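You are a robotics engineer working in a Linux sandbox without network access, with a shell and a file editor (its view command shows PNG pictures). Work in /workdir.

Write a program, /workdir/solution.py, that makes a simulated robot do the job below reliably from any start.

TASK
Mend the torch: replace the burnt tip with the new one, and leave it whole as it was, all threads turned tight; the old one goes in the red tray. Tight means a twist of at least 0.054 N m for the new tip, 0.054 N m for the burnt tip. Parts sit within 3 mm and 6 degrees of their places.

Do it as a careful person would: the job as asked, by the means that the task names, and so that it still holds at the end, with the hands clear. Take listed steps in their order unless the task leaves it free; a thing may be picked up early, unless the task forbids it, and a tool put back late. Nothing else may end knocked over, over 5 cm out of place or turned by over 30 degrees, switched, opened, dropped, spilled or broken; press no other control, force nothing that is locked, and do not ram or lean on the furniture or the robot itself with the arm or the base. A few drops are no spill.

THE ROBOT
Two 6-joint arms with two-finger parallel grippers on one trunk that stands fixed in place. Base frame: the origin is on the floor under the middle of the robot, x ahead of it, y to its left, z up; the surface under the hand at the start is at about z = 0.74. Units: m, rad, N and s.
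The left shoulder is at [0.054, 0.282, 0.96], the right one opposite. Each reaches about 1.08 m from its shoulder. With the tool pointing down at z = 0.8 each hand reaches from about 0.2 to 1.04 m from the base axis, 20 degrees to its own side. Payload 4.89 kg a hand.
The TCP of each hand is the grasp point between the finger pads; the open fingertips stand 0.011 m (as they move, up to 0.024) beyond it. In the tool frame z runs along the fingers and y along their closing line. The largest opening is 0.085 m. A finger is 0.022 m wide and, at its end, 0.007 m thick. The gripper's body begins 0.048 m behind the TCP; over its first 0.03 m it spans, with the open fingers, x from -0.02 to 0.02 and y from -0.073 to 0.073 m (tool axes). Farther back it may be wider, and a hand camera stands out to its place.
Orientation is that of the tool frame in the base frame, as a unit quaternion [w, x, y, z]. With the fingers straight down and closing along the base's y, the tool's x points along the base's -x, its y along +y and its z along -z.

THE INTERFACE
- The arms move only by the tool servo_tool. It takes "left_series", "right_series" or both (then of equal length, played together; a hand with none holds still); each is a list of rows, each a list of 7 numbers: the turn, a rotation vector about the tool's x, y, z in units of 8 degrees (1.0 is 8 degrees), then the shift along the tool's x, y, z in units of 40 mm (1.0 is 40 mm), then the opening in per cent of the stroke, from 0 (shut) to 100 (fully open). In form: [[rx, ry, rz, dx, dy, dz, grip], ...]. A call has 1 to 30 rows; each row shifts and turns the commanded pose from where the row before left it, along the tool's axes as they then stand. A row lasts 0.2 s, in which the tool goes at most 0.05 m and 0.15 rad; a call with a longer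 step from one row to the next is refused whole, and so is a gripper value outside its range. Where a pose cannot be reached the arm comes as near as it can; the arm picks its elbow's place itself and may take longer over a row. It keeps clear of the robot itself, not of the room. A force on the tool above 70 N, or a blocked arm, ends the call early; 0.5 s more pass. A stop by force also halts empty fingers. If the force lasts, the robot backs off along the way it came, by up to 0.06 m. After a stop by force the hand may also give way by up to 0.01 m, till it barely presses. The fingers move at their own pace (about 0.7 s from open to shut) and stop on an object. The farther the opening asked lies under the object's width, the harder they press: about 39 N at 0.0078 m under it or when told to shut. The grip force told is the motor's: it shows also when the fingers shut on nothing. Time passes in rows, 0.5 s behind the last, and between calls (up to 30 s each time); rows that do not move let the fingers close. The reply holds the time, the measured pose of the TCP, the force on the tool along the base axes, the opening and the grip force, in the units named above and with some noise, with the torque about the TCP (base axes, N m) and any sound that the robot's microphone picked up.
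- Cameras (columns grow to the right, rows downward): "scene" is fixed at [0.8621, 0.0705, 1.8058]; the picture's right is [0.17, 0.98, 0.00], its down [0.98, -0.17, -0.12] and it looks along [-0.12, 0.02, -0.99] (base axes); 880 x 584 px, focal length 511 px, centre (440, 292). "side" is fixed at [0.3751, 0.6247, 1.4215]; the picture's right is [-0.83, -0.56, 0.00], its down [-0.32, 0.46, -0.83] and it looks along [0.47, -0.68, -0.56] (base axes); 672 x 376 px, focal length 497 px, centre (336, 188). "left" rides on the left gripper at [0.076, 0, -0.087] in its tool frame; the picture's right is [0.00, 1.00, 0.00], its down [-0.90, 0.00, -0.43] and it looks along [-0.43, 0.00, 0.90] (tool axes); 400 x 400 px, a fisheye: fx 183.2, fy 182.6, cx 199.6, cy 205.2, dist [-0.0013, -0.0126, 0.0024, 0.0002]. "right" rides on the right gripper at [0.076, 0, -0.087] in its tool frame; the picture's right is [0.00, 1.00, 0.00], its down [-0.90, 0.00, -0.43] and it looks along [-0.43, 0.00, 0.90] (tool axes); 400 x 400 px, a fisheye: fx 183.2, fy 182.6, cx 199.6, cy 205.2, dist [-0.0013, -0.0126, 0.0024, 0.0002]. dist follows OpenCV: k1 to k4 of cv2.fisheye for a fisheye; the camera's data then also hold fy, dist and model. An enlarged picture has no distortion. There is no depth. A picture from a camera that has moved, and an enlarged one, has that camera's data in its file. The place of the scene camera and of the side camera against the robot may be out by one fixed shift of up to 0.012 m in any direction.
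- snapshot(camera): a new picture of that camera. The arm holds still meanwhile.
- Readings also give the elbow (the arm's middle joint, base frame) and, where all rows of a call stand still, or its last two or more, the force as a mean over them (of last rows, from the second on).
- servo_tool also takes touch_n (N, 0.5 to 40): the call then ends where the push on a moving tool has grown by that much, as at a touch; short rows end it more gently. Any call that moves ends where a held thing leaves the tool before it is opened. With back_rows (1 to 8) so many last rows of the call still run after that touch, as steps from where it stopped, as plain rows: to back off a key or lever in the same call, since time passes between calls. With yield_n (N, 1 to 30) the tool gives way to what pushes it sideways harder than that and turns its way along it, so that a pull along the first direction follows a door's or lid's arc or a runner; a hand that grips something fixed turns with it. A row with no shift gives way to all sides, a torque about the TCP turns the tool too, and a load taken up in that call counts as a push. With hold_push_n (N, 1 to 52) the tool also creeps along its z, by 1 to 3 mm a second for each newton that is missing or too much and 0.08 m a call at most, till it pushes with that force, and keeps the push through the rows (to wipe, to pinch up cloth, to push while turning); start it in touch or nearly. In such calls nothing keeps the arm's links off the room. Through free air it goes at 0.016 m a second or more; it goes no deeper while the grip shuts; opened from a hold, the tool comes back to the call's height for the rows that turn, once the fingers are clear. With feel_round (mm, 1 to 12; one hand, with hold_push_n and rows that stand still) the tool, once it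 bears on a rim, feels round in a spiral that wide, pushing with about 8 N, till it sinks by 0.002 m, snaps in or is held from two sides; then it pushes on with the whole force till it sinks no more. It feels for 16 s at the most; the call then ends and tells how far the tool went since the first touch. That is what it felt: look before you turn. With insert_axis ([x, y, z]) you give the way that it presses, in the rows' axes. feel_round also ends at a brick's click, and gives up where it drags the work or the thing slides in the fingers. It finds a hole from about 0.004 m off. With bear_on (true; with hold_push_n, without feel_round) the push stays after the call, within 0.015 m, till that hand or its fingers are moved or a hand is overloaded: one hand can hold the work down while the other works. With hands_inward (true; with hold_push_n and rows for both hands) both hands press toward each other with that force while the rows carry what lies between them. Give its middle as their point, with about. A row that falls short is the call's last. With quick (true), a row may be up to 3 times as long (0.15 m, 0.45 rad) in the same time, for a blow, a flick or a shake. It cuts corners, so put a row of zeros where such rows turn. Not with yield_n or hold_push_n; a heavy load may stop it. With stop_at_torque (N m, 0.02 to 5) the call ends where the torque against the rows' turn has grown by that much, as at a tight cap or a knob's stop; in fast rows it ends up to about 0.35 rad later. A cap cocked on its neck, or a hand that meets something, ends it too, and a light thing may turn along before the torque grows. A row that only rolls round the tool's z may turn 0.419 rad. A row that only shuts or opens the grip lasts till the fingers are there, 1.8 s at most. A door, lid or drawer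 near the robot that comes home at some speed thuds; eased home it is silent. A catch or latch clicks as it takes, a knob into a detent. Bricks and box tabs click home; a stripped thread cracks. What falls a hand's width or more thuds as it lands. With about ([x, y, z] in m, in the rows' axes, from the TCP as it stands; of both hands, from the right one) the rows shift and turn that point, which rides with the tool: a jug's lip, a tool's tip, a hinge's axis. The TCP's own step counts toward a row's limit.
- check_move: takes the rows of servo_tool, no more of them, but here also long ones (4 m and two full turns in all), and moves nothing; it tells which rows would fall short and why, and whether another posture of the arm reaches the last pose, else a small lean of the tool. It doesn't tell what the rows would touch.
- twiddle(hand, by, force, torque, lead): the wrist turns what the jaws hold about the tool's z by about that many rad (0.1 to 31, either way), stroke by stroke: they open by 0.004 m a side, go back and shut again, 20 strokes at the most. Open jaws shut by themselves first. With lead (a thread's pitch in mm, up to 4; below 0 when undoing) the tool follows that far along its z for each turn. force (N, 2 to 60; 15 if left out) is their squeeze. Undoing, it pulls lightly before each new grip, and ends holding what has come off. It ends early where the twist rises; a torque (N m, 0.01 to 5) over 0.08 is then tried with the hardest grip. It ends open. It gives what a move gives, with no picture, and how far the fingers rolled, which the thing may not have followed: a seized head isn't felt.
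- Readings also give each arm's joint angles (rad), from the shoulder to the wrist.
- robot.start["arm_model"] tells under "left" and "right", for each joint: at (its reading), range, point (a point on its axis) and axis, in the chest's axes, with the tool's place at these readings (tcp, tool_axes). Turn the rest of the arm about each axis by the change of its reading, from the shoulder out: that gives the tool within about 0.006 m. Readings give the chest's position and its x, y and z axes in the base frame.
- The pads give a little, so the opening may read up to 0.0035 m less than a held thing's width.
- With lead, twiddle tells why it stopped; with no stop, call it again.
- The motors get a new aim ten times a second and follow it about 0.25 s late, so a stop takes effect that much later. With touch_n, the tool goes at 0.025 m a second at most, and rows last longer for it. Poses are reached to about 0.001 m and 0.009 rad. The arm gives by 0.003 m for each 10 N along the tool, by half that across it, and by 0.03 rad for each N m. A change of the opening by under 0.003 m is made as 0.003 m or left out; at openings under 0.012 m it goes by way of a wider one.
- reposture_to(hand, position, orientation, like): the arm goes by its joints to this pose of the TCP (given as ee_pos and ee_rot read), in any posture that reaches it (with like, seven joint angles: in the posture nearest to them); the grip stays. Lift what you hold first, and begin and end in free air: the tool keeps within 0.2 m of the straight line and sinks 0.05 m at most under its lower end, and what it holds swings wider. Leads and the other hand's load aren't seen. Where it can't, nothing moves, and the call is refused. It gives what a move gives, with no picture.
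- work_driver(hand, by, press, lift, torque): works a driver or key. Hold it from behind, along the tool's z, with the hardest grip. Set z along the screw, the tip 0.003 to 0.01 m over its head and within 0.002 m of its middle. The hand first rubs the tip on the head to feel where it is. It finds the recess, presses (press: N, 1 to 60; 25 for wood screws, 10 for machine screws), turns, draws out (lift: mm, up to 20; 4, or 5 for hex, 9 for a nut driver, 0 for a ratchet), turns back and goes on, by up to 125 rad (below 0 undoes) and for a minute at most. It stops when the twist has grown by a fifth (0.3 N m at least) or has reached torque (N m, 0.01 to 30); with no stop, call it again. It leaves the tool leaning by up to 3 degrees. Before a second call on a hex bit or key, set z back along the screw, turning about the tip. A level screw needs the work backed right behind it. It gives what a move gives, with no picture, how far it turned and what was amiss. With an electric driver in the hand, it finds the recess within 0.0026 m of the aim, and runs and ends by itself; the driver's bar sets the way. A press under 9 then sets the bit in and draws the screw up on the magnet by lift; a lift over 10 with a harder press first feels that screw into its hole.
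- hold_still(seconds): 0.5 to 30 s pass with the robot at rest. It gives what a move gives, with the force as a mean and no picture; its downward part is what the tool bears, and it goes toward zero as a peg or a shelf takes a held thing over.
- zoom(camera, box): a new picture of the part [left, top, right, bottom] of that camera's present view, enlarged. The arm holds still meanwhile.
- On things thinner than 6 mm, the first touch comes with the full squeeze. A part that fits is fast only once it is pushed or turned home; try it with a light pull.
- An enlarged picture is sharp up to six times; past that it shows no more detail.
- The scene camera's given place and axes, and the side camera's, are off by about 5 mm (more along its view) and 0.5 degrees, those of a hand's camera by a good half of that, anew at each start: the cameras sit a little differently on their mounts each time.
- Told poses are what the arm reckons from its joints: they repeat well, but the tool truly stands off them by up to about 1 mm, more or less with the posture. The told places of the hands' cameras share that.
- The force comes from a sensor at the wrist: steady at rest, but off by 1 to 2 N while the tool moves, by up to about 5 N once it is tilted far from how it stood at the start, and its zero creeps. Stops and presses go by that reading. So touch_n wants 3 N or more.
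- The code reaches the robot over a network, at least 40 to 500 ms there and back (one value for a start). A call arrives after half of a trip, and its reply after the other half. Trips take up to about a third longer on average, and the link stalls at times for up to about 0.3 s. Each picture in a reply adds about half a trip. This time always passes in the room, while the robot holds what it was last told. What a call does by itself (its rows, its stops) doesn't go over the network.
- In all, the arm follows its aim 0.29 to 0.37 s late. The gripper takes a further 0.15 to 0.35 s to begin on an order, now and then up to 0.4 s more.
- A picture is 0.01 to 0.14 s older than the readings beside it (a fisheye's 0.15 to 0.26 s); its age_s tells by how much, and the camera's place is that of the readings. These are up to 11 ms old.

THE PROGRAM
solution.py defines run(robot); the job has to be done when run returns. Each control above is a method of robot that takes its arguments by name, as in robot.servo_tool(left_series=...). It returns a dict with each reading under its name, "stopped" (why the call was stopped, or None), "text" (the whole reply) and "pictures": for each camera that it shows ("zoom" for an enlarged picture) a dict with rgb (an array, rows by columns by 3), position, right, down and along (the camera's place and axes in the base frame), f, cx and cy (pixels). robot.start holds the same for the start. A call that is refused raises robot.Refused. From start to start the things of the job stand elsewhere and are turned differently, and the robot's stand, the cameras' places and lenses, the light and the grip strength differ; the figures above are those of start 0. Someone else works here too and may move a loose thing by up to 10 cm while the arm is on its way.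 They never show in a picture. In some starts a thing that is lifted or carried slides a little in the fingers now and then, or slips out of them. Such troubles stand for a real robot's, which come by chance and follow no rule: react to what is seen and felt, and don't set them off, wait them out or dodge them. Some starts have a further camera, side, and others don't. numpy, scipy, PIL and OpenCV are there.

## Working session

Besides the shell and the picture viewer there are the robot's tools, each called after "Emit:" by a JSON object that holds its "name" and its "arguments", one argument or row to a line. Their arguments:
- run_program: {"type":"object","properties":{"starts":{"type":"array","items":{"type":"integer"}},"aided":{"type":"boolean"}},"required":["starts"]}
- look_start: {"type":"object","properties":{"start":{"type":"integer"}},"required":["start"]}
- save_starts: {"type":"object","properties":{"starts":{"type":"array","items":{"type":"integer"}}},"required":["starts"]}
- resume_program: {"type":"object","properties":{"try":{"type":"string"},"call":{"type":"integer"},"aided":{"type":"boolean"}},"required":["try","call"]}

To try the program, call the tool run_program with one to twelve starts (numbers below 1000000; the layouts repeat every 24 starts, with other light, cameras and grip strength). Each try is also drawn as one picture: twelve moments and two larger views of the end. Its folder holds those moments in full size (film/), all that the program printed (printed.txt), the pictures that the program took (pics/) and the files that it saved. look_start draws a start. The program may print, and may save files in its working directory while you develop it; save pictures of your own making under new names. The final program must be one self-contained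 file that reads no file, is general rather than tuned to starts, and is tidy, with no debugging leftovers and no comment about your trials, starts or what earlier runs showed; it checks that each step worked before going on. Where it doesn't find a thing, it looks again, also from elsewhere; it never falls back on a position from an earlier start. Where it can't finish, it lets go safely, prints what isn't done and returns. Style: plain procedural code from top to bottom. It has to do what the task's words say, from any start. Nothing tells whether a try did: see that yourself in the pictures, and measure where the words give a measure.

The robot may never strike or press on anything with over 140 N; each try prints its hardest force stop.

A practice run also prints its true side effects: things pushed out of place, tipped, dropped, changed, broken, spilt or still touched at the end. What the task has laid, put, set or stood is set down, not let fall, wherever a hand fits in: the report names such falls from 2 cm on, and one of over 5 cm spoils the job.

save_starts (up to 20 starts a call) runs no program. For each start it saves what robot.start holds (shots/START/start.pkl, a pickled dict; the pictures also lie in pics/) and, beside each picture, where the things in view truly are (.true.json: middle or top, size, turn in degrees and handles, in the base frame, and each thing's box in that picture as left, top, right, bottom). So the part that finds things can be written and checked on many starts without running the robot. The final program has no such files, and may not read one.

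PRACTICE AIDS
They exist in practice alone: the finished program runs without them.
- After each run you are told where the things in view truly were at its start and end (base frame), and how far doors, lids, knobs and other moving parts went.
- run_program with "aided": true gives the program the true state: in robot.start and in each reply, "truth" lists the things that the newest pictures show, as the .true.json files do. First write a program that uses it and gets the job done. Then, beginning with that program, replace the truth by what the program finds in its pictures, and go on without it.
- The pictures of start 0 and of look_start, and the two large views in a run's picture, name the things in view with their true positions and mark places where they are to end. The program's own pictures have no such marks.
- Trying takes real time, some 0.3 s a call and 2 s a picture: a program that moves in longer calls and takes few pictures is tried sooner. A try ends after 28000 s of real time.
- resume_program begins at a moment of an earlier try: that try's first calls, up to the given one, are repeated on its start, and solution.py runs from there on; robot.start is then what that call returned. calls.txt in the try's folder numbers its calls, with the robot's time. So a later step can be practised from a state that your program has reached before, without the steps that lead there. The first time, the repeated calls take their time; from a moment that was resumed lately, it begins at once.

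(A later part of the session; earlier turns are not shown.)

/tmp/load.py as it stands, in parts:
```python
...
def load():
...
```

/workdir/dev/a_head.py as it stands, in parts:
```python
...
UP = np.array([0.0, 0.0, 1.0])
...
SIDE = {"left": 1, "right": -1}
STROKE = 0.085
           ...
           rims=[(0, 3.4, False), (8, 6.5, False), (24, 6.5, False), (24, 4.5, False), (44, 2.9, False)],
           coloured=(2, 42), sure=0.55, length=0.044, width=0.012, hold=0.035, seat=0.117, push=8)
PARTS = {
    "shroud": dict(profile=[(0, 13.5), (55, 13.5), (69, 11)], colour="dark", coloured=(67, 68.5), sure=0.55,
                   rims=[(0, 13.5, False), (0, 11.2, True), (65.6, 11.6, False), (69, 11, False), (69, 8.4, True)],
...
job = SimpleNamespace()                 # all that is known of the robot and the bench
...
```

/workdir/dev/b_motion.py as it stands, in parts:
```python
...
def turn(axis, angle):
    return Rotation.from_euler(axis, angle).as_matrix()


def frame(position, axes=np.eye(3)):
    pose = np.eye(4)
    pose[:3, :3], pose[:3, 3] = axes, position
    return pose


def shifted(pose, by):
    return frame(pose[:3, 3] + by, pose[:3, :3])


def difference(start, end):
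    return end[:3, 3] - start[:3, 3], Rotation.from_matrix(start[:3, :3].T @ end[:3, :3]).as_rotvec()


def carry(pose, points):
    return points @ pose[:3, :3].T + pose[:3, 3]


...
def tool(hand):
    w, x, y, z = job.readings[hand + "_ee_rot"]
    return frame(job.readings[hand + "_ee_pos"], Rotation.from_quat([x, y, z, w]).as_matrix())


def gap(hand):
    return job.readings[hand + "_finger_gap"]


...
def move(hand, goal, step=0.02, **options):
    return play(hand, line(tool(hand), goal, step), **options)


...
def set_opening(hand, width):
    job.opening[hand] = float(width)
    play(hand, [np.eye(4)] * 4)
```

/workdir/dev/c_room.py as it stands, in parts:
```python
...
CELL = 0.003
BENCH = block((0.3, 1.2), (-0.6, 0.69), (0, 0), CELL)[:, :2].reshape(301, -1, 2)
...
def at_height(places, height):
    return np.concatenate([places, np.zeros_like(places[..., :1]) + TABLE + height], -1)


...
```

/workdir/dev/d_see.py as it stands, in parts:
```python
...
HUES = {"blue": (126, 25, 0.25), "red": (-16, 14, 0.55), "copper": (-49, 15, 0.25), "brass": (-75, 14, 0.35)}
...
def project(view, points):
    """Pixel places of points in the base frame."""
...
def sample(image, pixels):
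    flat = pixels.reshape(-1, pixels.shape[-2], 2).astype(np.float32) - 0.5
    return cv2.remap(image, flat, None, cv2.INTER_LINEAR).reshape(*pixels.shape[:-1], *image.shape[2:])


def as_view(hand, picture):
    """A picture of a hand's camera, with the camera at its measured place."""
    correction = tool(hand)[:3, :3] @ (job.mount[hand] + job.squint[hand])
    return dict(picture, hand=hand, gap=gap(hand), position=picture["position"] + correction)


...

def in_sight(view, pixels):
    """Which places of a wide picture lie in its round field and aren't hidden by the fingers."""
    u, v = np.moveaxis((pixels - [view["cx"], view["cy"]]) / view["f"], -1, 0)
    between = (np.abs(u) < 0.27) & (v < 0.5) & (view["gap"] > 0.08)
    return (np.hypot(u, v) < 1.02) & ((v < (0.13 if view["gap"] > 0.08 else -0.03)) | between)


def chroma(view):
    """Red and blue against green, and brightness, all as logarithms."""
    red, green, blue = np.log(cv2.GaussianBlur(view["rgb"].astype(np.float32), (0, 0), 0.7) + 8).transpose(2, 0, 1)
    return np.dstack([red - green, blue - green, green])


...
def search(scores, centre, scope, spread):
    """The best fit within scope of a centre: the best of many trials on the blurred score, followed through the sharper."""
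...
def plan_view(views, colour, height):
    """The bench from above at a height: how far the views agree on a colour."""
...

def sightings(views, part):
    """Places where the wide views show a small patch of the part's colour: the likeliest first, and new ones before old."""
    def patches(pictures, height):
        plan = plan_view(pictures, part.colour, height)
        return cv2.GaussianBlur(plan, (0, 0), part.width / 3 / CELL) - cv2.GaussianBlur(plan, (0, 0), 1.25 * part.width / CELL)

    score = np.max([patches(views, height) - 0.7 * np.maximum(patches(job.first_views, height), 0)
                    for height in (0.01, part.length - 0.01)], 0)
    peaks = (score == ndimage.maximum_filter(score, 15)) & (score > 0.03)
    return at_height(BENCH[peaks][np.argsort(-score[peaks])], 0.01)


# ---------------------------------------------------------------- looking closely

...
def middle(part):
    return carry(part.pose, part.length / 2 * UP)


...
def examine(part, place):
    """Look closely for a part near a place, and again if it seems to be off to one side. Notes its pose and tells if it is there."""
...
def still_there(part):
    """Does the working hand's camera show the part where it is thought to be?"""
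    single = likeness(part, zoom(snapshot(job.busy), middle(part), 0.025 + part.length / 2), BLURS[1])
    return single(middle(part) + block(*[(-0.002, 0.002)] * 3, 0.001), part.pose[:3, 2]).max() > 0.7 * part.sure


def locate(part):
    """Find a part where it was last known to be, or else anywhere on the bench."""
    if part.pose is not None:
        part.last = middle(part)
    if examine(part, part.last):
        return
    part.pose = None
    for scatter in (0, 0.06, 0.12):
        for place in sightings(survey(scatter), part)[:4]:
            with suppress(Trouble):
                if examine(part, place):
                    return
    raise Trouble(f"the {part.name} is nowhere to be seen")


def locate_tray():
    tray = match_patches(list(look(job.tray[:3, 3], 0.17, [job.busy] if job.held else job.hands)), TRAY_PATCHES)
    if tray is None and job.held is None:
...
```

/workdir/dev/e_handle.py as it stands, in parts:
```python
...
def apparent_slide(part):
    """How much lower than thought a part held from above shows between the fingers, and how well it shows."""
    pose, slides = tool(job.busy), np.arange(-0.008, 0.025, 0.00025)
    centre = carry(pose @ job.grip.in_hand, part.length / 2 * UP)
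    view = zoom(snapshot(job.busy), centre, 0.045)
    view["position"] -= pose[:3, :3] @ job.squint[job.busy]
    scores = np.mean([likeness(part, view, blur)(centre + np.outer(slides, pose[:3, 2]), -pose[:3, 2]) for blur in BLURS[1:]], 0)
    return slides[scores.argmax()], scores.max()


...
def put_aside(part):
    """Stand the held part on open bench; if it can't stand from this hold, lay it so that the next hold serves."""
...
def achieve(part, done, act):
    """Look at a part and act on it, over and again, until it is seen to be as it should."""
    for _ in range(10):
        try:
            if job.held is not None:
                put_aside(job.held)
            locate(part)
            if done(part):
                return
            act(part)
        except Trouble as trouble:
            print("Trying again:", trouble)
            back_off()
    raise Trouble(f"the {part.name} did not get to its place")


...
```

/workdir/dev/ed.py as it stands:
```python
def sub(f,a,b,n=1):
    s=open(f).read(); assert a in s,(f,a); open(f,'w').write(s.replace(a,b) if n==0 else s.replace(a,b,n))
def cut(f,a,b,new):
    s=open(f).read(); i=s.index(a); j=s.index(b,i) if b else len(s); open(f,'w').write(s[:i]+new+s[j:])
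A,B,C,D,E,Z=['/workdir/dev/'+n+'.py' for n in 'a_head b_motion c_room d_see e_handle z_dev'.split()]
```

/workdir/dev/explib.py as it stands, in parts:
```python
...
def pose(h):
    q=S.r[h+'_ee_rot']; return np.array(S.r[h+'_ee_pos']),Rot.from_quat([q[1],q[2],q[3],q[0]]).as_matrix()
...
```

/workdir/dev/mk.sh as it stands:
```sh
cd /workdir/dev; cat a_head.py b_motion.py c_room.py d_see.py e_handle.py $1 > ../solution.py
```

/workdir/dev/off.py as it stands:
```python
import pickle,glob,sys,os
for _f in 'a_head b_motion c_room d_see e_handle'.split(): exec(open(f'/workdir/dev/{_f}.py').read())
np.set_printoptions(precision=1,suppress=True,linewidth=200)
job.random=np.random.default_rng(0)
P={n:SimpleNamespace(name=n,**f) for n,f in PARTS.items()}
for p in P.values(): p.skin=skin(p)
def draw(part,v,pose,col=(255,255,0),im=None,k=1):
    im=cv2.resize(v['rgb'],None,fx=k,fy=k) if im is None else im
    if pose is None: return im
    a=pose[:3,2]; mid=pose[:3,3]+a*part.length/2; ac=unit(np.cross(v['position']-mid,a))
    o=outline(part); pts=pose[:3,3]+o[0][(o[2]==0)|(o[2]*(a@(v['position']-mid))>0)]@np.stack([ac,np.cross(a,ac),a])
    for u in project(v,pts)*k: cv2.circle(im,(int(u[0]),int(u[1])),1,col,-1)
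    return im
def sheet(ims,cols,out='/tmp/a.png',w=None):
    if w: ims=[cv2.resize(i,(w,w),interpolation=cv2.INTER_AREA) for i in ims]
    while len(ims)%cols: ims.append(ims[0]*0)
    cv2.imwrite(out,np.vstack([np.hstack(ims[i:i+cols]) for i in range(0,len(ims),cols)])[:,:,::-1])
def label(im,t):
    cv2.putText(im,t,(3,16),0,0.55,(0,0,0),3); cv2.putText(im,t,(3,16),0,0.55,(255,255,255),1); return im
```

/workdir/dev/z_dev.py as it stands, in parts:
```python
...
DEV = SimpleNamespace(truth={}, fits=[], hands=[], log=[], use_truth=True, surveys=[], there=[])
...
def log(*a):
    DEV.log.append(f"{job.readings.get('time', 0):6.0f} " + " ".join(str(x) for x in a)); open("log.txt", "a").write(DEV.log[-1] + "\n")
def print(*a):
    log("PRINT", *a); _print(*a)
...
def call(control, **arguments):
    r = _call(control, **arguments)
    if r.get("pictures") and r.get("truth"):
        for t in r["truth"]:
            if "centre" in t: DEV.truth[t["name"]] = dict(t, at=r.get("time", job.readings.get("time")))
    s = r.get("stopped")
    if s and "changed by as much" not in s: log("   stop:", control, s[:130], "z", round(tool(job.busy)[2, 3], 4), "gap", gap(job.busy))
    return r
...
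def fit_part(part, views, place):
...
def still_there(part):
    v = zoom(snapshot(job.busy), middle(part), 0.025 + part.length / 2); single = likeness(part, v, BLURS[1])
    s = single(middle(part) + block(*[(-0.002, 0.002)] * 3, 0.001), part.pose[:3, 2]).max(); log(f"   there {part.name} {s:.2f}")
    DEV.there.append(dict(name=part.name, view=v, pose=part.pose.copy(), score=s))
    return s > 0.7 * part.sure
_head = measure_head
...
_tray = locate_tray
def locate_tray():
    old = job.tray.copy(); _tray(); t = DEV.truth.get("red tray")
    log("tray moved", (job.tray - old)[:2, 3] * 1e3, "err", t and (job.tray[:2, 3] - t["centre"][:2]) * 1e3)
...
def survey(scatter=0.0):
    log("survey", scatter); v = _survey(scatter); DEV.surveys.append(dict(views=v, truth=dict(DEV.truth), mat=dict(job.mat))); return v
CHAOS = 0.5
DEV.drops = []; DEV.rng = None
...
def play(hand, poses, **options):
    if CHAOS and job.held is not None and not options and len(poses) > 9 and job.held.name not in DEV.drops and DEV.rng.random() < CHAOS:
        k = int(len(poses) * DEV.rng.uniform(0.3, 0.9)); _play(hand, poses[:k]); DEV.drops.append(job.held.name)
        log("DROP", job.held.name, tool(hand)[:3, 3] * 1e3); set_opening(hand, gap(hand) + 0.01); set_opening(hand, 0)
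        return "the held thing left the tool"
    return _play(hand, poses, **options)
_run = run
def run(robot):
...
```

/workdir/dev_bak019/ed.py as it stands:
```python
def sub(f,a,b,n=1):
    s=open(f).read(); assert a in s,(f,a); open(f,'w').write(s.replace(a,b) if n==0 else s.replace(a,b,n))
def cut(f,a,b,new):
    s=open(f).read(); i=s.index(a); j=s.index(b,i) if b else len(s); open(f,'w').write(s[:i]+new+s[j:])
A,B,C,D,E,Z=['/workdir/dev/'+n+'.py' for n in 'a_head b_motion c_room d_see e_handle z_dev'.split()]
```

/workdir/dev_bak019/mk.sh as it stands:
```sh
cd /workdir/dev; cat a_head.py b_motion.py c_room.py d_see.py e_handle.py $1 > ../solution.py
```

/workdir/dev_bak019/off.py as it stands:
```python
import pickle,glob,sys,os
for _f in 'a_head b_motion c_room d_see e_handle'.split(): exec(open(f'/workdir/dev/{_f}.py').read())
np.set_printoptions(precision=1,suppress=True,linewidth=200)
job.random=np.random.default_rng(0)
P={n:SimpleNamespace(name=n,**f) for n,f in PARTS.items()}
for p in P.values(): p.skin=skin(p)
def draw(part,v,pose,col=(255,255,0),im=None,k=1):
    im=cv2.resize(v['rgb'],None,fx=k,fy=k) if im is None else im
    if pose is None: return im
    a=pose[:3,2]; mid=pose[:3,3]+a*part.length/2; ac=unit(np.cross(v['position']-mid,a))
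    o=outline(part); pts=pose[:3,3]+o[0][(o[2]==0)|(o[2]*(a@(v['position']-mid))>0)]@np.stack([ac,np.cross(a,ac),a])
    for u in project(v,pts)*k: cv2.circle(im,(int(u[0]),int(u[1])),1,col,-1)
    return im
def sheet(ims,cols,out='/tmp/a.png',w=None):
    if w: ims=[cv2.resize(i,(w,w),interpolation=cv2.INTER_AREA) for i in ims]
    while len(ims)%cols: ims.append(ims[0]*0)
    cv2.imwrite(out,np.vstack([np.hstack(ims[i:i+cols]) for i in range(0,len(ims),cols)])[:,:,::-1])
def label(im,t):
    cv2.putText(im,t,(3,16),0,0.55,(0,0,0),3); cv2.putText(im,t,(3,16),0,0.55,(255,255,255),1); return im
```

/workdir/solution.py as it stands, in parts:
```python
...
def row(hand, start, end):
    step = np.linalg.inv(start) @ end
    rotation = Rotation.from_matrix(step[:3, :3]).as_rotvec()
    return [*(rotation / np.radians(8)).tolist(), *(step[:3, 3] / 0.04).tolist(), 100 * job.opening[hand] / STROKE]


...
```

View /tmp/a.png

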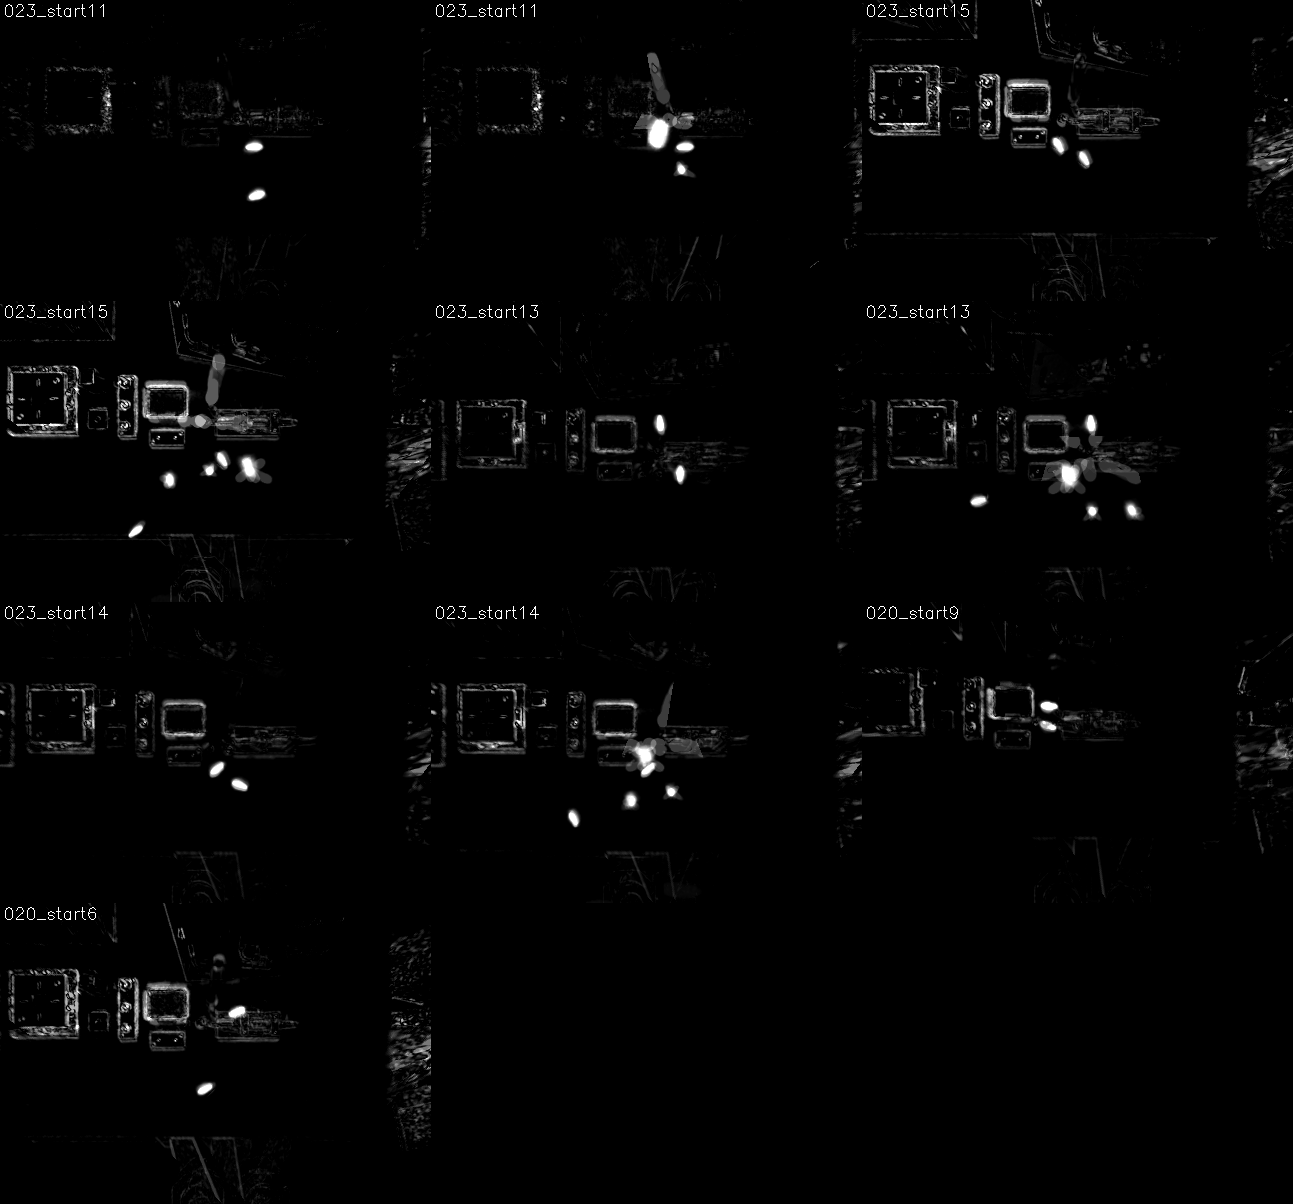

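```bash
cd /workdir; cat > /tmp/cross.py <<'EOF'
exec(open('/workdir/dev/off.py').read())
res={}; own={}
for r in sorted(glob.glob('runs/02[023]_start*/dev.pkl')):
    F=pickle.load(open(r,'rb'))['fits']
    for i,f in enumerate(F):
        if not f['truth']: continue
        err=np.linalg.norm(carry(f['pose'],P[f['name']].length/2*UP)-f['truth']['centre'])
        own.setdefault((f['name'],bool(err<.003)),[]).append(round(f['score'],2))
        if err>.003 or f['truth']['centre'][2]>.8 or job.random.random()>.12: continue
        job.mat=f['mat']; job.torch=f['torch']
        for n,p in P.items():
            if n!=f['name']: res.setdefault((n,f['name']),[]).append(round(float(fit_part(p,f['views'],f['place'])[1]),2))
for k in sorted(res): print('model',k[0],'on',k[1],sorted(res[k])[::-1][:8])
for k in sorted(own): print(k,len(own[k]),[float(x) for x in (sorted(own[k])[:8] if k[1] else sorted(own[k])[::-1][:14])])
EOF
time python /tmp/cross.py
```

```text
model burnt tip on diffuser [0.4, 0.37, 0.35]
model burnt tip on new tip [0.65, 0.63, 0.61, 0.59, 0.58, 0.57, 0.55, 0.55]
model burnt tip on shroud [0.36, 0.31, 0.22, 0.2, 0.19, 0.17]
model diffuser on burnt tip [0.31, 0.26]
model diffuser on new tip [0.29, 0.26, 0.23, 0.23, 0.22, 0.21, 0.2, 0.2]
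model diffuser on shroud [0.22, 0.22, 0.21, 0.21, 0.2, 0.19]
model new tip on burnt tip [0.62, 0.55]
model new tip on diffuser [0.25, 0.23, 0.22]
model new tip on shroud [0.23, 0.19, 0.18, 0.17, 0.16, 0.16]
model shroud on burnt tip [0.65, 0.32]
model shroud on diffuser [0.42, 0.37, 0.35]
model shroud on new tip [0.38, 0.36, 0.34, 0.32, 0.32, 0.3, 0.3, 0.29]
('burnt tip', False) 4 [0.62, 0.35, 0.33, 0.31]
('burnt tip', True) 30 [0.79, 0.87, 0.87, 0.87, 0.87, 0.89, 0.89, 0.91]
('diffuser', False) 2 [0.32, 0.22]
('diffuser', True) 56 [0.73, 0.74, 0.77, 0.78, 0.79, 0.79, 0.81, 0.81]
('new tip', False) 8 [0.67, 0.52, 0.41, 0.25, 0.22, 0.15, 0.06, 0.03]
('new tip', True) 87 [0.84, 0.84, 0.85, 0.86, 0.86, 0.86, 0.87, 0.87]
('shroud', False) 12 [0.88, 0.88, 0.88, 0.87, 0.87, 0.84, 0.84, 0.83, 0.79, 0.79, 0.56, 0.29]
('shroud', True) 66 [0.93, 0.98, 1.0, 1.0, 1.01, 1.02, 1.03, 1.03]
real	1m47.840s
user	1m39.644s
sys	0m9.313s
```

```bash
cd /workdir; cat > /tmp/e.py <<'EOF'
exec(open('/workdir/dev/ed.py').read())
sub(A,'coloured=(2, 42), sure=0.55','coloured=(2, 42), sure=0.7')
sub(A,'coloured=(67, 68.5), sure=0.55','coloured=(67, 68.5), sure=0.7')
sub(D,'.max() > 0.7 * part.sure','.max() > 0.37')
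sub(Z,'return s > 0.7 * part.sure','return s > 0.37')
cut(D,'def sightings(views, part):','# ---------------------------------------------------------------- looking closely','''def changes(views):
    """The bench from above: how much it differs from what the first survey showed from the same places."""
    total, count = 0 * BENCH[..., 0], 0
    for view, first in product(views, job.first_views):
        if np.linalg.norm(view["position"] - first["position"]) < 0.008:
            now, then = (project(each, at_height(BENCH, 0.012)) for each in (view, first))
            seen = in_sight(view, now) & in_sight(first, then)
            change = sample(chroma(view), now) - sample(chroma(first), then)
            change = np.linalg.norm((change - np.median(change[seen], 0)) * [2, 2, 1], axis=-1)
            total, count = total + seen * np.clip(change - 0.08, 0, 0.3), count + seen
    return cv2.GaussianBlur(ndimage.grey_opening(total / np.maximum(count, 2), 3), (0, 0), 2)


def sightings(views, part):
    """Places where the part may be, the likeliest first: where something has changed, or a spot has its hue."""
    score = changes(views)
    if part.colour in HUES:
        plan = plan_view(views, part.colour, 0.01)
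        score += cv2.GaussianBlur(plan, (0, 0), part.width / 3 / CELL) - cv2.GaussianBlur(plan, (0, 0), 1.25 * part.width / CELL)
    peaks = (score == ndimage.maximum_filter(score, 15)) & (score > 0.03)
    for other in job.parts:
        if other.pose is not None:
            score[np.linalg.norm(BENCH - middle(other)[:2], axis=-1) < 0.025] /= 2
    return at_height(BENCH[peaks][np.argsort(-score[peaks])], 0.01)


''')
cut(D,'def locate(part):','def locate_tray','''def locate(part):
    """Find a part where it was last known to be, or else anywhere on the bench. Tells if it is found."""
    if part.pose is not None:
        part.last = middle(part)
    if examine(part, part.last):
        return True
    part.pose, views = None, []
    for scatter in (0, 0.06, 0.12):
        views += survey(scatter)
        for place in sightings(views, part)[:6]:
            with suppress(Trouble):
                if examine(part, place):
                    return True
    return False


''')
sub(E,'''    for _ in range(10):
        try:
            if job.held is not None:
                put_aside(job.held)
            locate(part)
''','''    for _ in range(16):
        try:
            if job.held is not None:
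                put_aside(job.held)
            if not locate(part):
                break
''')
EOF
python /tmp/e.py; cat > /tmp/ch.py <<'EOF'
exec(open('/workdir/dev/off.py').read())
job.parts=[]
for r in sys.argv[1:]:
    S=pickle.load(open(f'runs/{r}/dev.pkl','rb'))['surveys']; job.first_views=S[0]['views']; job.mat=S[0]['mat']
    for s in S[1:]:
        sc=changes(s['views']); peaks=(sc==ndimage.maximum_filter(sc,15))&(sc>0.02); o=np.argsort(-sc[peaks])
        print(r,[(*(b*1e3).round().astype(int).tolist(),round(float(v),2)) for b,v in zip(BENCH[peaks][o][:9],sc[peaks][o])])
        print('    tip',(sightings(s['views'],P['new tip'])[:4,:2]*1e3).round().astype(int).tolist())
EOF
python /tmp/ch.py 023_start11 023_start15 023_start13 020_start9 020_start6; awk '$2>1126 && $2<1131' runs/023_start15/calls.txt
```

```text
023_start11 [(762, -72, 0.27), (615, -78, 0.27), (891, 366, 0.08), (774, -600, 0.08), (732, -600, 0.04), (807, 465, 0.04), (888, -18, 0.03), (690, -600, 0.03), (852, -81, 0.03)]
    tip [[615, -81], [762, -72], [630, -600], [771, -588]]
023_start11 [(801, 12, 0.3), (762, -72, 0.27), (693, -60, 0.25), (912, 369, 0.1), (849, -84, 0.09), (1026, 27, 0.07), (876, 372, 0.06), (963, 12, 0.06), (684, -600, 0.05)]
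    tip [[690, -60], [786, 15], [762, -72], [627, -600]]
023_start15 [(771, 105, 0.26), (729, 27, 0.24), (948, 222, 0.14), (849, 228, 0.11), (714, -534, 0.1), (849, 153, 0.09), (813, 543, 0.08), (930, 459, 0.07), (867, 285, 0.07)]
    tip [[771, 105], [729, 27], [1191, -285], [831, -561]]
023_start15 [(663, 183, 0.25), (693, 63, 0.25), (705, -54, 0.25), (513, 282, 0.24), (729, 27, 0.24), (840, 93, 0.15), (849, 144, 0.14), (948, 201, 0.13), (858, 246, 0.11)]
    tip [[690, 63], [663, 183], [705, -54], [513, 282]]
023_start13 [(831, 3, 0.27), (681, -57, 0.27), (783, 432, 0.09), (849, 153, 0.06), (825, 420, 0.06), (753, 192, 0.06), (789, 258, 0.05), (819, -540, 0.05), (894, 411, 0.04)]
    tip [[678, -57], [831, 3], [1143, -195], [1149, 96]]
023_start13 [(831, 3, 0.28), (687, 75, 0.27), (570, 0, 0.25), (573, -117, 0.24), (600, 345, 0.22), (822, 420, 0.08), (849, 180, 0.07), (786, 78, 0.06), (753, 189, 0.06)]
    tip [[570, 0], [831, 3], [693, 81], [573, -117]]
020_start9 [(888, 132, 0.28), (825, 123, 0.21), (927, 306, 0.12), (873, 306, 0.09), (750, -549, 0.08), (852, 72, 0.06), (729, -453, 0.05), (903, 513, 0.05), (831, 507, 0.04)]
    tip [[825, 123], [888, 132], [828, -513], [630, -561]]
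020_start6 [(642, 78, 0.25), (879, -30, 0.23), (858, 249, 0.12), (891, 465, 0.11), (951, 222, 0.1), (780, -600, 0.09), (759, -573, 0.09), (888, 282, 0.09), (828, 459, 0.09)]
    tip [[642, 78], [879, -33], [831, -552], [855, 249]]
474 1127.8 s servo_tool
475 1127.9 s snapshot
476 1128.1 s zoom
477 1128.2 s snapshot
478 1128.4 s zoom
479 1130.1 s servo_tool
```

```bash
cd /workdir; cat > /tmp/e.py <<'EOF'
exec(open('/workdir/dev/ed.py').read())
cut(D,'def as_view(hand, picture):','def in_sight','''def as_view(hand, picture, correction):
    """A picture of a hand's camera, with the camera at its measured place."""
    return dict(picture, hand=hand, gap=gap(hand), position=picture["position"] + tool(hand)[:3, :3] @ correction)


def snapshot(hand):
    return as_view(hand, call("snapshot", camera=hand)["pictures"][hand], job.mount[hand])


def zoom(wide, target, half, in_hand=False):
    """An enlarged picture of what a wide one shows within half of a target."""
    hand, size = wide["hand"], half / np.linalg.norm(target - wide["position"]) * wide["f"]
    middle = np.clip(project(wide, target), size, len(wide["rgb"]) - size)
    reply = call("zoom", camera=hand, box=[*(middle - size).tolist(), *(middle + size).tolist()])
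    return as_view(hand, reply["pictures"]["zoom"], job.mount[hand] + (0 if in_hand else job.squint[hand]))


''')
sub(E,'''    view = zoom(snapshot(job.busy), centre, 0.045)
    view["position"] -= pose[:3, :3] @ job.squint[job.busy]
''','''    view = zoom(snapshot(job.busy), centre, 0.045, in_hand=True)
''')
sub(D,'''    score = changes(views)
''','''    score = np.maximum(changes(views) - 0.08, 0)
''')
EOF
python /tmp/e.py; cat > /tmp/ch.py <<'EOF'
exec(open('/workdir/dev/off.py').read())
import re
job.parts=[]
cam=np.array([[0,1,0],[-.9,0,-.43],[-.43,0,.9]])
for r in sys.argv[1:]:
    S=pickle.load(open(f'runs/{r}/dev.pkl','rb'))['surveys']; job.first_views=S[0]['views']; job.mat=S[0]['mat']
    m=re.search(r'head True (\w+).*\+ \[(.*?)\]',open(f'runs/{r}/log.txt').read()); add=np.array(m[2].split(),float)/1e3
    for s in S[1:]:
        for v in s['views']:
            if v['hand']==m[1]: v['position']=v['position']-(cam@add)@np.array([v['right'],v['down'],v['along']])
        sc=changes(s['views']); peaks=(sc==ndimage.maximum_filter(sc,15))&(sc>0.02); o=np.argsort(-sc[peaks])
        print(r,[(*(b*1e3).round().astype(int).tolist(),round(float(v),2)) for b,v in zip(BENCH[peaks][o][:8],sc[peaks][o])])
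EOF
python /tmp/ch.py 023_start11 023_start15 020_start9 020_start6
cat > dev/x2.py <<'EOF'

np.set_printoptions(precision=1, suppress=True, linewidth=200)
def run(robot):
    hand = "left"
    job.robot, job.readings = robot, robot.start
    job.opening = dict.fromkeys(SIDE, STROKE); job.opening[hand] = 0.0; job.busy = hand
    print(job.readings.get("left_grip_force"))
    r = call("hold_still", seconds=4); print(gap(hand), r["left_grip_force"], r["left_contact_force"])
    home = tool(hand)
    for step in (0.005, 0.02, 0.03, 0.04, 0.04, 0.04):
        for goal in (shifted(home, 0.12 * UP), home):
            s = move(hand, goal, step); print(step, s and s[:60], job.readings["time"], gap(hand), job.readings["left_grip_force"])
            if s: return
EOF
sh dev/mk.sh x2.py
```

```text
023_start11 [(762, -72, 0.27), (615, -78, 0.27), (891, 366, 0.08), (774, -600, 0.08), (732, -600, 0.05), (807, 465, 0.04), (687, -600, 0.04), (888, -18, 0.03)]
023_start11 [(801, 12, 0.3), (762, -72, 0.27), (693, -60, 0.24), (912, 369, 0.1), (849, -84, 0.1), (1026, 27, 0.07), (876, 372, 0.06), (966, 12, 0.06)]
023_start15 [(771, 105, 0.25), (729, 27, 0.24), (684, -570, 0.07), (708, -534, 0.06), (792, -594, 0.05), (759, -537, 0.05), (732, -492, 0.05), (858, 204, 0.04)]
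023_start15 [(705, -54, 0.25), (693, 63, 0.25), (663, 180, 0.25), (729, 27, 0.24), (513, 282, 0.24), (840, 93, 0.15), (1011, 45, 0.08), (915, 54, 0.07)]
020_start9 [(888, 135, 0.28), (825, 123, 0.2), (747, -558, 0.09), (717, -579, 0.08), (714, -495, 0.06), (729, -450, 0.05), (855, 60, 0.05), (813, -552, 0.03)]
020_start6 [(642, 78, 0.24), (879, -30, 0.23), (756, -573, 0.11), (711, -501, 0.05), (645, -600, 0.04), (816, 546, 0.04), (888, 468, 0.04), (924, 474, 0.04)]
```

Emit:
{"name": "resume_program", "arguments": {
  "try": "023_start15",
  "call": 474,
  "aided": true
}}

```text
start 15: the program ran to its end; ended at 1136 s after 2 calls; force stops 0; side effects: none; picture: runs/024_start15/film.png
truly, at the start (base frame, m): new tip middle [0.722, 0.024, 0.746], turned -148.0 degrees; torch shroud middle [0.835, 0.07, 0.87], turned -90.0 degrees; red tray top [0.895, 0.19, 0.744], turned -90.0 degrees
truly, at the end (base frame, m): gas diffuser middle [0.834, 0.07, 0.87], turned -89.0 degrees; new tip middle [0.835, 0.07, 0.879], turned 37.0 degrees; torch shroud middle [0.664, -0.105, 0.762], turned -59.0 degrees; burnt tip middle [0.895, 0.198, 0.75], turned -2.0 degrees; red tray top [0.895, 0.19, 0.744], turned -90.0 degrees; red tray middle [0.895, 0.19, 0.755], turned -90.0 degrees; leaflet middle [1.098, -0.066, 0.873], turned -102.0 degrees; round bush middle [0.825, 0.31, 0.759], turned -90.0 degrees; round bush middle [0.885, 0.31, 0.759], turned -90.0 degrees
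42.9
0.0268 42.1 [0.4, -0.3, -1.5]
0.005 stopped in row 14 (left hand): the held thing left the tool; 1135.6 0.0 23.9
```

```bash
cd /workdir; grep twiddle runs/022_start3/calls.txt runs/022_start1/calls.txt; cat > dev/x3.py <<'EOF'

np.set_printoptions(precision=3, suppress=True, linewidth=200)
def run(robot):
    job.robot, job.readings = robot, robot.start
    hand = min(SIDE, key=lambda h: tool(h)[2, 3])
    job.opening = dict.fromkeys(SIDE, STROKE); job.opening[hand] = 0.0; job.busy = hand
    print(robot.start["text"][:400])
    tq = lambda: call("hold_still", seconds=1)[hand + "_ft_torque"][2]
    zero = np.mean([tq() for _ in range(4)]); set_opening(hand, 0); home = tool(hand); out = []
    print("zero", zero, "gripped", [tq() for _ in range(3)], gap(hand))
    for k in range(22):
        play(hand, [np.eye(4), frame([0, 0, 0], turn("z", -0.012))])
        out.append((round(difference(home, tool(hand))[1][2], 3), round(tq() - zero, 3)))
    print([tuple(map(float, o)) for o in out])
EOF
sh dev/mk.sh x3.py
```

```text
runs/022_start3/calls.txt:187 440.8 s twiddle
runs/022_start3/calls.txt:189 488.4 s twiddle
runs/022_start3/calls.txt:256 668.3 s twiddle
runs/022_start3/calls.txt:258 716.5 s twiddle
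runs/022_start1/calls.txt:223 533.6 s twiddle
runs/022_start1/calls.txt:227 583.0 s twiddle
runs/022_start1/calls.txt:299 774.0 s twiddle
runs/022_start1/calls.txt:303 823.0 s twiddle
```

Emit:
{"name": "resume_program", "arguments": {
  "try": "022_start3",
  "call": 258,
  "aided": true
}}

```text
start 3: the program ran to its end; ended at 792 s after 52 calls; force stops 0; side effects: torch tip new is still touched; picture: runs/025_start3/film.png
truly, at the start (base frame, m): gas diffuser middle [0.835, 0.02, 0.87], turned -90.0 degrees; new tip middle [0.674, 0.058, 0.746], turned -110.0 degrees; torch shroud middle [0.835, 0.02, 0.87], turned -90.0 degrees; burnt tip middle [0.835, 0.02, 0.879], turned -90.0 degrees; red tray top [0.887, 0.109, 0.744], turned -5.0 degrees; round bush middle [0.825, 0.26, 0.759], turned -90.0 degrees; square end piece middle [0.845, 0.345, 0.75], turned -90.0 degrees; round bush middle [0.885, 0.26, 0.759], turned -90.0 degrees; upright square tube middle [0.945, 0.345, 0.785], turned -90.0 degrees
truly, at the end (base frame, m): gas diffuser middle [0.66, 0.15, 0.757], turned -90.0 degrees; new tip middle [0.835, 0.02, 0.879], turned 134.0 degrees; torch shroud middle [0.69, -0.09, 0.774], turned -90.0 degrees; red tray top [0.887, 0.109, 0.744], turned -5.0 degrees; red tray middle [0.887, 0.109, 0.755], turned -5.0 degrees; round bush middle [0.825, 0.26, 0.759], turned -90.0 degrees; round bush middle [0.885, 0.26, 0.759], turned -90.0 degrees; hexagon boss middle [0.945, 0.26, 0.764], turned -90.0 degrees; leaflet middle [1.134, -0.05, 0.873], turned -81.0 degrees; square end piece middle [0.845, 0.345, 0.75], turned -90.0 degrees; upright square tube middle [0.945, 0.345, 0.785], turned -90.0 degrees
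time: 716.5
left_ee_pos: [0.835, 0.0199, 0.8934]
left_ee_rot: [0.003, 0.265, 0.964, -0.001]
left_contact_force: [-0.3, 0.3, 0.3]
left_mean force: [-0.4, 0.37, 0.23]
left_ft_torque: [-0.05, -0.04, 0.0]
left_finger_gap: 0.0211
left_grip_force: 0.1
left_joint angles: [0.323, 1.054, 0.0, 0.606, 1.667, 1.569, -0.213]
left_elbow: [0.4081, 0.296, 1.1699]
right_ee_pos: [0.3311, -0.3624, 1.1198]
right_ee_r
zero 0.0025 gripped [0.0, 0.01, 0.01] 0.0125
[(-0.01, -0.022), (-0.025, -0.062), (-0.033, -0.062), (-0.048, -0.073), (-0.056, -0.082), (-0.072, -0.082), (-0.081, -0.082), (-0.091, -0.073), (-0.107, -0.092), (-0.117, -0.092), (-0.132, -0.082), (-0.138, -0.103), (-0.154, -0.092), (-0.164, -0.082), (-0.179, -0.092), (-0.191, -0.082), (-0.201, -0.082), (-0.217, -0.073), (-0.223, -0.082), (-0.237, -0.073), (-0.25, -0.073), (-0.262, -0.073)]
```

```bash
cd /workdir; cat > /tmp/e.py <<'EOF'
exec(open('/workdir/dev/ed.py').read())
cut(Z,'CHAOS = 0.5','_run = run','''CHAOS = {"diffuser": (1, 2), "shroud": (0.3, 1)}
DEV.drops = []; DEV.rng = None
_play = play
def play(hand, poses, **options):
    chance, most = CHAOS.get(job.held and job.held.name, (0, 0))
    if chance and not options and 9 < len(poses) < 31 and DEV.drops.count(job.held.name) < most and DEV.rng.random() < chance and (DEV.drops.count(job.held.name) == 0 or job.parts[3].home):
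        k = int(len(poses) * DEV.rng.uniform(0.2, 0.5)); rows = [row(hand, a, b) for a, b in zip(poses, poses[1:])]
        for r in rows[k:]: r[6] = 100 * (gap(hand) + 0.008) / STROKE
        call("servo_tool", **{hand + "_series": rows[:-1]}); DEV.drops.append(job.held.name)
        log("DROP", job.held.name, poses[k + 2][:3, 3] * 1e3); set_opening(hand, 0)
        return "the held thing left the tool"
    return _play(hand, poses, **options)
''')
EOF
python /tmp/e.py && sh dev/mk.sh z_dev.py && python -c "import ast;ast.parse(open('/workdir/solution.py').read())"
```

```text
(no output)
```

Emit:
{"name": "run_program", "arguments": {
  "starts": [16,17,19,20],
  "aided": true
}}

```text
start 16: the program ran to its end; ended at 1043 s after 451 calls; force stops 0; side effects: none; picture: runs/026_start16/film.png
truly, at the start (base frame, m): new tip middle [0.584, 0.048, 0.746], turned 34.0 degrees; torch shroud middle [0.535, 0.02, 0.87], turned -90.0 degrees; red tray top [0.403, 0.14, 0.744], turned -100.0 degrees; round bush middle [0.525, 0.26, 0.759], turned -90.0 degrees; round bush middle [0.585, 0.26, 0.759], turned -90.0 degrees; upright square tube middle [0.645, 0.345, 0.785], turned -90.0 degrees; hexagon boss middle [0.645, 0.26, 0.764], turned -90.0 degrees; leaflet middle [0.783, -0.021, 0.873], turned -78.0 degrees; square end piece middle [0.545, 0.345, 0.75], turned -90.0 degrees; red tray middle [0.403, 0.14, 0.755], turned -100.0 degrees
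truly, at the end (base frame, m): new tip middle [0.535, 0.02, 0.879], turned 32.0 degrees; torch shroud middle [0.535, 0.02, 0.87], turned -90.0 degrees; burnt tip middle [0.407, 0.142, 0.75], turned -112.0 degrees; red tray top [0.403, 0.14, 0.744], turned -101.0 degrees; round bush middle [0.525, 0.26, 0.759], turned -90.0 degrees; square end piece middle [0.545, 0.345, 0.75], turned -90.0 degrees; red tray middle [0.403, 0.14, 0.755], turned -101.0 degrees
Trying again: the left arm did not get where it was sent (the held thing left the tool)
Trying again: the left arm did not get where it was sent (the held thing left the tool)
The torch is mended.

start 17: the program ran to its end; ended at 1342 s after 558 calls; force stops 0; side effects: none; picture: runs/026_start17/film.png
truly, at the start (base frame, m): new tip middle [0.744, 0.328, 0.746], turned 9.0 degrees; torch shroud middle [0.835, 0.12, 0.87], turned -90.0 degrees; red tray top [0.725, 0.176, 0.744], turned -73.0 degrees
truly, at the end (base frame, m): gas diffuser middle [0.836, 0.12, 0.87], turned -87.0 degrees; new tip middle [0.835, 0.12, 0.879], turned 152.0 degrees; torch shroud middle [0.861, 0.144, 0.774], turned -103.0 degrees; burnt tip middle [0.721, 0.181, 0.75], turned -65.0 degrees; red tray top [0.725, 0.176, 0.744], turned -73.0 degrees
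Trying again: the left arm did not get where it was sent (the held thing left the tool)
Trying again: the left arm did not get where it was sent (the held thing left the tool)
Trying again: the left arm did not get where it was sent (the held thing left the tool)
Trying again: the shroud can't be reached
Trying again: the shroud can't be reached
Trying again: the shroud can't be reached
Trying again: the shroud can't be reached
Trying again: the shroud can't be reached
Trying again: the shroud can't be reached
Trying again: the shroud can't be reached
Trying again: the shroud can't be reached
Trying again: the shroud can't be reached
Trying again: the shroud can't be reached
Trying again: the shroud can't be reached
Trying again: the shroud can't be reached
Trying again: the shroud can't be reached
Trying again: the shroud can't be reached
Trying again: the shroud can't be reached
Trying again: the shroud can't be reached
Stopped: the shroud did not get to its place. Not done: put the shroud back

start 19: the program ran to its end; ended at 1209 s after 481 calls; force stops 0; side effects: none; picture: runs/026_start19/film.png
truly, at the start (base frame, m): new tip middle [0.615, 0.263, 0.746], turned -105.0 degrees; torch shroud middle [0.785, 0.12, 0.87], turned -90.0 degrees; burnt tip middle [0.785, 0.12, 0.879], turned -90.0 degrees; red tray top [0.824, 0.235, 0.744], turned -105.0 degrees
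truly, at the end (base frame, m): new tip middle [0.785, 0.12, 0.879], turned 90.0 degrees; torch shroud middle [0.785, 0.12, 0.87], turned -91.0 degrees; burnt tip middle [0.832, 0.234, 0.75], turned 14.0 degrees; red tray top [0.824, 0.235, 0.744], turned -105.0 degrees
Trying again: the left arm did not get where it was sent (the held thing left the tool)
Trying again: the left arm did not get where it was sent (the held thing left the tool)
Trying again: the left arm did not get where it was sent (the held thing left the tool)
The torch is mended.

start 20: the program ran to its end; ended at 1234 s after 482 calls; force stops 0; side effects: none; picture: runs/026_start20/film.png
truly, at the start (base frame, m): new tip middle [0.643, -0.118, 0.746], turned -46.0 degrees; torch shroud middle [0.785, -0.08, 0.87], turned -90.0 degrees; red tray top [0.852, 0.014, 0.744], turned 75.0 degrees; round bush middle [0.775, 0.16, 0.759], turned -90.0 degrees
truly, at the end (base frame, m): gas diffuser middle [0.784, -0.08, 0.87], turned -60.0 degrees; new tip middle [0.785, -0.08, 0.879], turned -150.0 degrees; torch shroud middle [0.785, -0.08, 0.87], turned -90.0 degrees; burnt tip middle [0.852, 0.028, 0.75], turned 91.0 degrees; red tray top [0.851, 0.011, 0.744], turned 75.0 degrees
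Trying again: the right arm did not get where it was sent (the held thing left the tool)
Trying again: the right arm did not get where it was sent (the held thing left the tool)
The torch is mended.
```

```bash
cd /workdir; for r in runs/026*/; do echo $r; grep -A6 DROP $r/log.txt | grep "DROP\|fit\|survey" | cut -c1-120; done; grep "tray" runs/026_start20/log.txt runs/026_start16/log.txt | cut -c1-120; cat > /tmp/s.py <<'EOF'
exec(open('/workdir/dev/off.py').read())
ims=[]
for r in sorted(glob.glob('runs/026_start*/dev.pkl')):
    for f in pickle.load(open(r,'rb'))['fits']:
        t=f['truth']
        if f['name']=='diffuser' and t and t['tilt']>10 and f['score']>.5:
            for v in f['views']: ims.append(label(draw(P[f['name']],v,f['pose']),f"{r[5:16]} {f['score']:.2f} {t['tilt']}"))
print(len(ims)); sheet(ims,4,w=400)
EOF
python /tmp/s.py
```

```text
runs/026_start16/
   341 DROP diffuser [567.4 133.9 982.8]
   355 fit diffuser 1.02 err [0.  0.2 0. ] yaw -0/-116.0 tilt 0/0 at [566. 130. 757.]
   369 fit burnt tip 1.03 err [-0.3  0.4  0.4] yaw -0/-90.0 tilt 0/0 at [535.  20. 879.]
   804 DROP diffuser [558.1  93.7 983. ]
   817 fit diffuser 0.26 err [-35.6 -69.  103.8] yaw 180/-110.0 tilt 0/0 at [559.  97. 757.]
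   817 survey 0
   892 fit diffuser 0.14 err [  7.8 -71.6   4.5] yaw -33/-110.0 tilt 121/0 at [559.  97. 757.]
runs/026_start17/
   263 DROP shroud [870.7 155.8 977.2]
   277 fit shroud 0.40 err [38.3 19.1 -8.5] yaw 173/-103.0 tilt 85/0 at [861. 144. 774.]
   295 fit shroud 0.37 err [21.7 -0.3 -3.4] yaw -124/-103.0 tilt 56/0 at [861. 144. 774.]
   295 survey 0
   430 DROP diffuser [690.    0.  982.2]
   443 fit diffuser 0.79 err [0.1 0.7 0. ] yaw -0/-89.0 tilt 0/0 at [682.  -5. 757.]
   455 fit diffuser 0.86 err [0.1 0.8 0. ] yaw 0/-89.0 tilt 0/0 at [682.  -5. 757.]
   469 fit burnt tip 1.01 err [-0.1  0.7  0.4] yaw -0/-90.0 tilt 0/0 at [835. 120. 879.]
   897 DROP diffuser [704.6  10.2 983. ]
   911 fit diffuser 0.35 err [153.8 125.8  98. ] yaw -0/-86.0 tilt 0/0 at [682.  -4. 757.]
   911 survey 0
   978 fit diffuser 0.11 err [ 82.  312.5  -5.4] yaw 134/-86.0 tilt 96/0 at [682.  -4. 757.]
runs/026_start19/
   300 DROP diffuser [653.5 237.1 982. ]
   314 fit diffuser 0.03 err [-67.   58.6  -7. ] yaw -43/-91.0 tilt 90/0 at [667. 228. 757.]
   314 survey 0
   389 fit diffuser 0.81 err [-0.1 -0.4  0. ] yaw -0/-91.0 tilt 0/0 at [667. 228. 757.]
   404 fit burnt tip 1.04 err [-0.5 -0.   0.1] yaw 180/-90.0 tilt 0/0 at [785. 120. 879.]
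   849 DROP diffuser [684.6 214.2 983. ]
   864 fit diffuser 0.35 err [ 111.6 -109.    97.8] yaw -0/-92.0 tilt 0/0 at [666. 227. 757.]
   864 survey 0
   941 fit diffuser 0.70 err [-0.3  0.3  0. ] yaw -0/-92.0 tilt 0/0 at [666. 227. 757.]
  1045 DROP shroud [719.7  76.4 977. ]
  1060 fit shroud 0.32 err [62.1 41.8 84.5] yaw 180/-91.0 tilt 0/0 at [722.  77. 774.]
  1060 survey 0
  1134 fit shroud 1.11 err [-1.   0.   0.5] yaw 180/-91.0 tilt 0/0 at [722.  77. 774.]
runs/026_start20/
   321 DROP diffuser [ 647.2 -227.2  982.9]
   335 fit diffuser 0.04 err [  20.2 -104.5    7.2] yaw 118/-142.0 tilt 60/90 at [ 595. -138.  750.]
   335 survey 0
   416 fit diffuser 1.07 err [ 0.8 -0.1  0. ] yaw -51/-142.0 tilt 90/90 at [ 595. -138.  750.]
   968 DROP diffuser [ 680.4 -200.   983. ]
   984 fit diffuser 0.32 err [128.8 129.6  98.2] yaw -0/-56.0 tilt 0/0 at [ 665. -213.  757.]
   984 survey 0
  1063 fit diffuser 0.04 err [-26.9 122.3  -4.7] yaw -22/-56.0 tilt 82/0 at [ 665. -213.  757.]
runs/026_start20/log.txt:   509 tray moved [ 0. -3.] err [ 3. -2.]
runs/026_start20/log.txt:   678 tray moved [0. 3.] err [3. 1.]
runs/026_start20/log.txt:   724 tray moved [-3. -6.] err [ 1. -2.]
runs/026_start16/log.txt:   383 tray moved [3. 0.] err [2. 1.]
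runs/026_start16/log.txt:   537 tray moved [-3.  0.] err [-1.  1.]
runs/026_start16/log.txt:   582 tray moved [ 0. -3.] err [-1. -2.]
2
```

View /tmp/a.png

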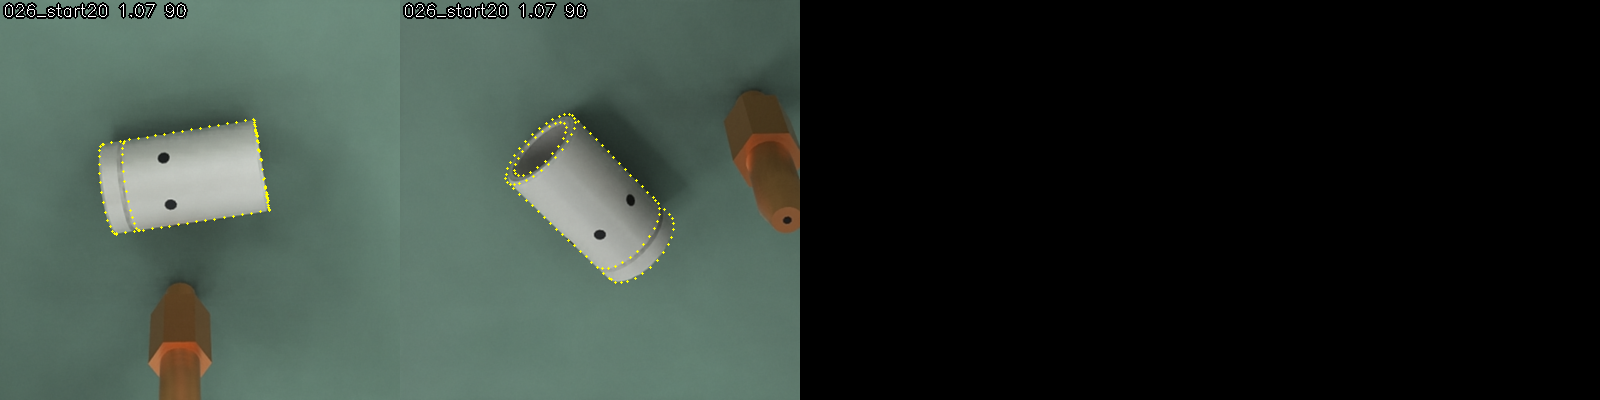

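```bash
cd /workdir; awk '$1>=660 && $1<=726' runs/026_start20/log.txt | cut -c1-150; awk '$1>=530 && $1<=585' runs/026_start16/log.txt | cut -c1-150; cat > /tmp/s.py <<'EOF'
exec(open('/workdir/dev/off.py').read())
ims=[]
for r in ('026_start20','026_start16'):
    H=[h for h in pickle.load(open(f'runs/{r}/dev.pkl','rb'))['hands'] if h['name']=='burnt tip']
    for h in H[-2:]: ims.append(h['view']['rgb'].copy())
sheet(ims,4,w=400)
EOF
python /tmp/s.py
```

```text
   664    stop: twiddle it has come off its thread and is still held z 0.902 gap 0.0124
   668    held right burnt tip gap 0.0124 off(tool) [ 0.4 -0.3 -0.1] tilt 1/0 tcp [784.7 -80.3 981.9]
   668    slide 4.8 score 0.58 bias 1.0
   678 tray moved [0. 3.] err [3. 1.]
   687    held right burnt tip gap 0.0124 off(tool) [ 0.4  0.3 -3.3] tilt 29/29 tcp [859.4  15.3 829.7]
   687    slide 2.0 score 0.63 bias 1.0
   694    held right burnt tip gap 0.0124 off(tool) [ 0.7 -0.3 -3.3] tilt 29/29 tcp [859.8  15.1 775.4]
   694    slide 2.0 score 0.51 bias 1.0
   712 fit burnt tip 1.00 err [ 0.6 -0.   0.2] yaw -179/91.0 tilt 90/90 at [852.  28. 750.]
   724 tray moved [-3. -6.] err [ 1. -2.]
   537 tray moved [-3.  0.] err [-1.  1.]
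   546    held left burnt tip gap 0.0139 off(tool) [ 0.8 -0.4  0.2] tilt 29/29 tcp [396.2 144.3 826.4]
   546    slide 4.3 score 0.78 bias 3.5
   554    held left burnt tip gap 0.0139 off(tool) [0.9 0.2 0.8] tilt 29/29 tcp [396.6 143.5 776.7]
   554    slide 4.5 score 0.60 bias 3.5
   570 fit burnt tip 0.99 err [-0.4  0.6  0.1] yaw -22/-112.0 tilt 90/90 at [407. 142. 750.]
   582 tray moved [ 0. -3.] err [-1. -2.]
```

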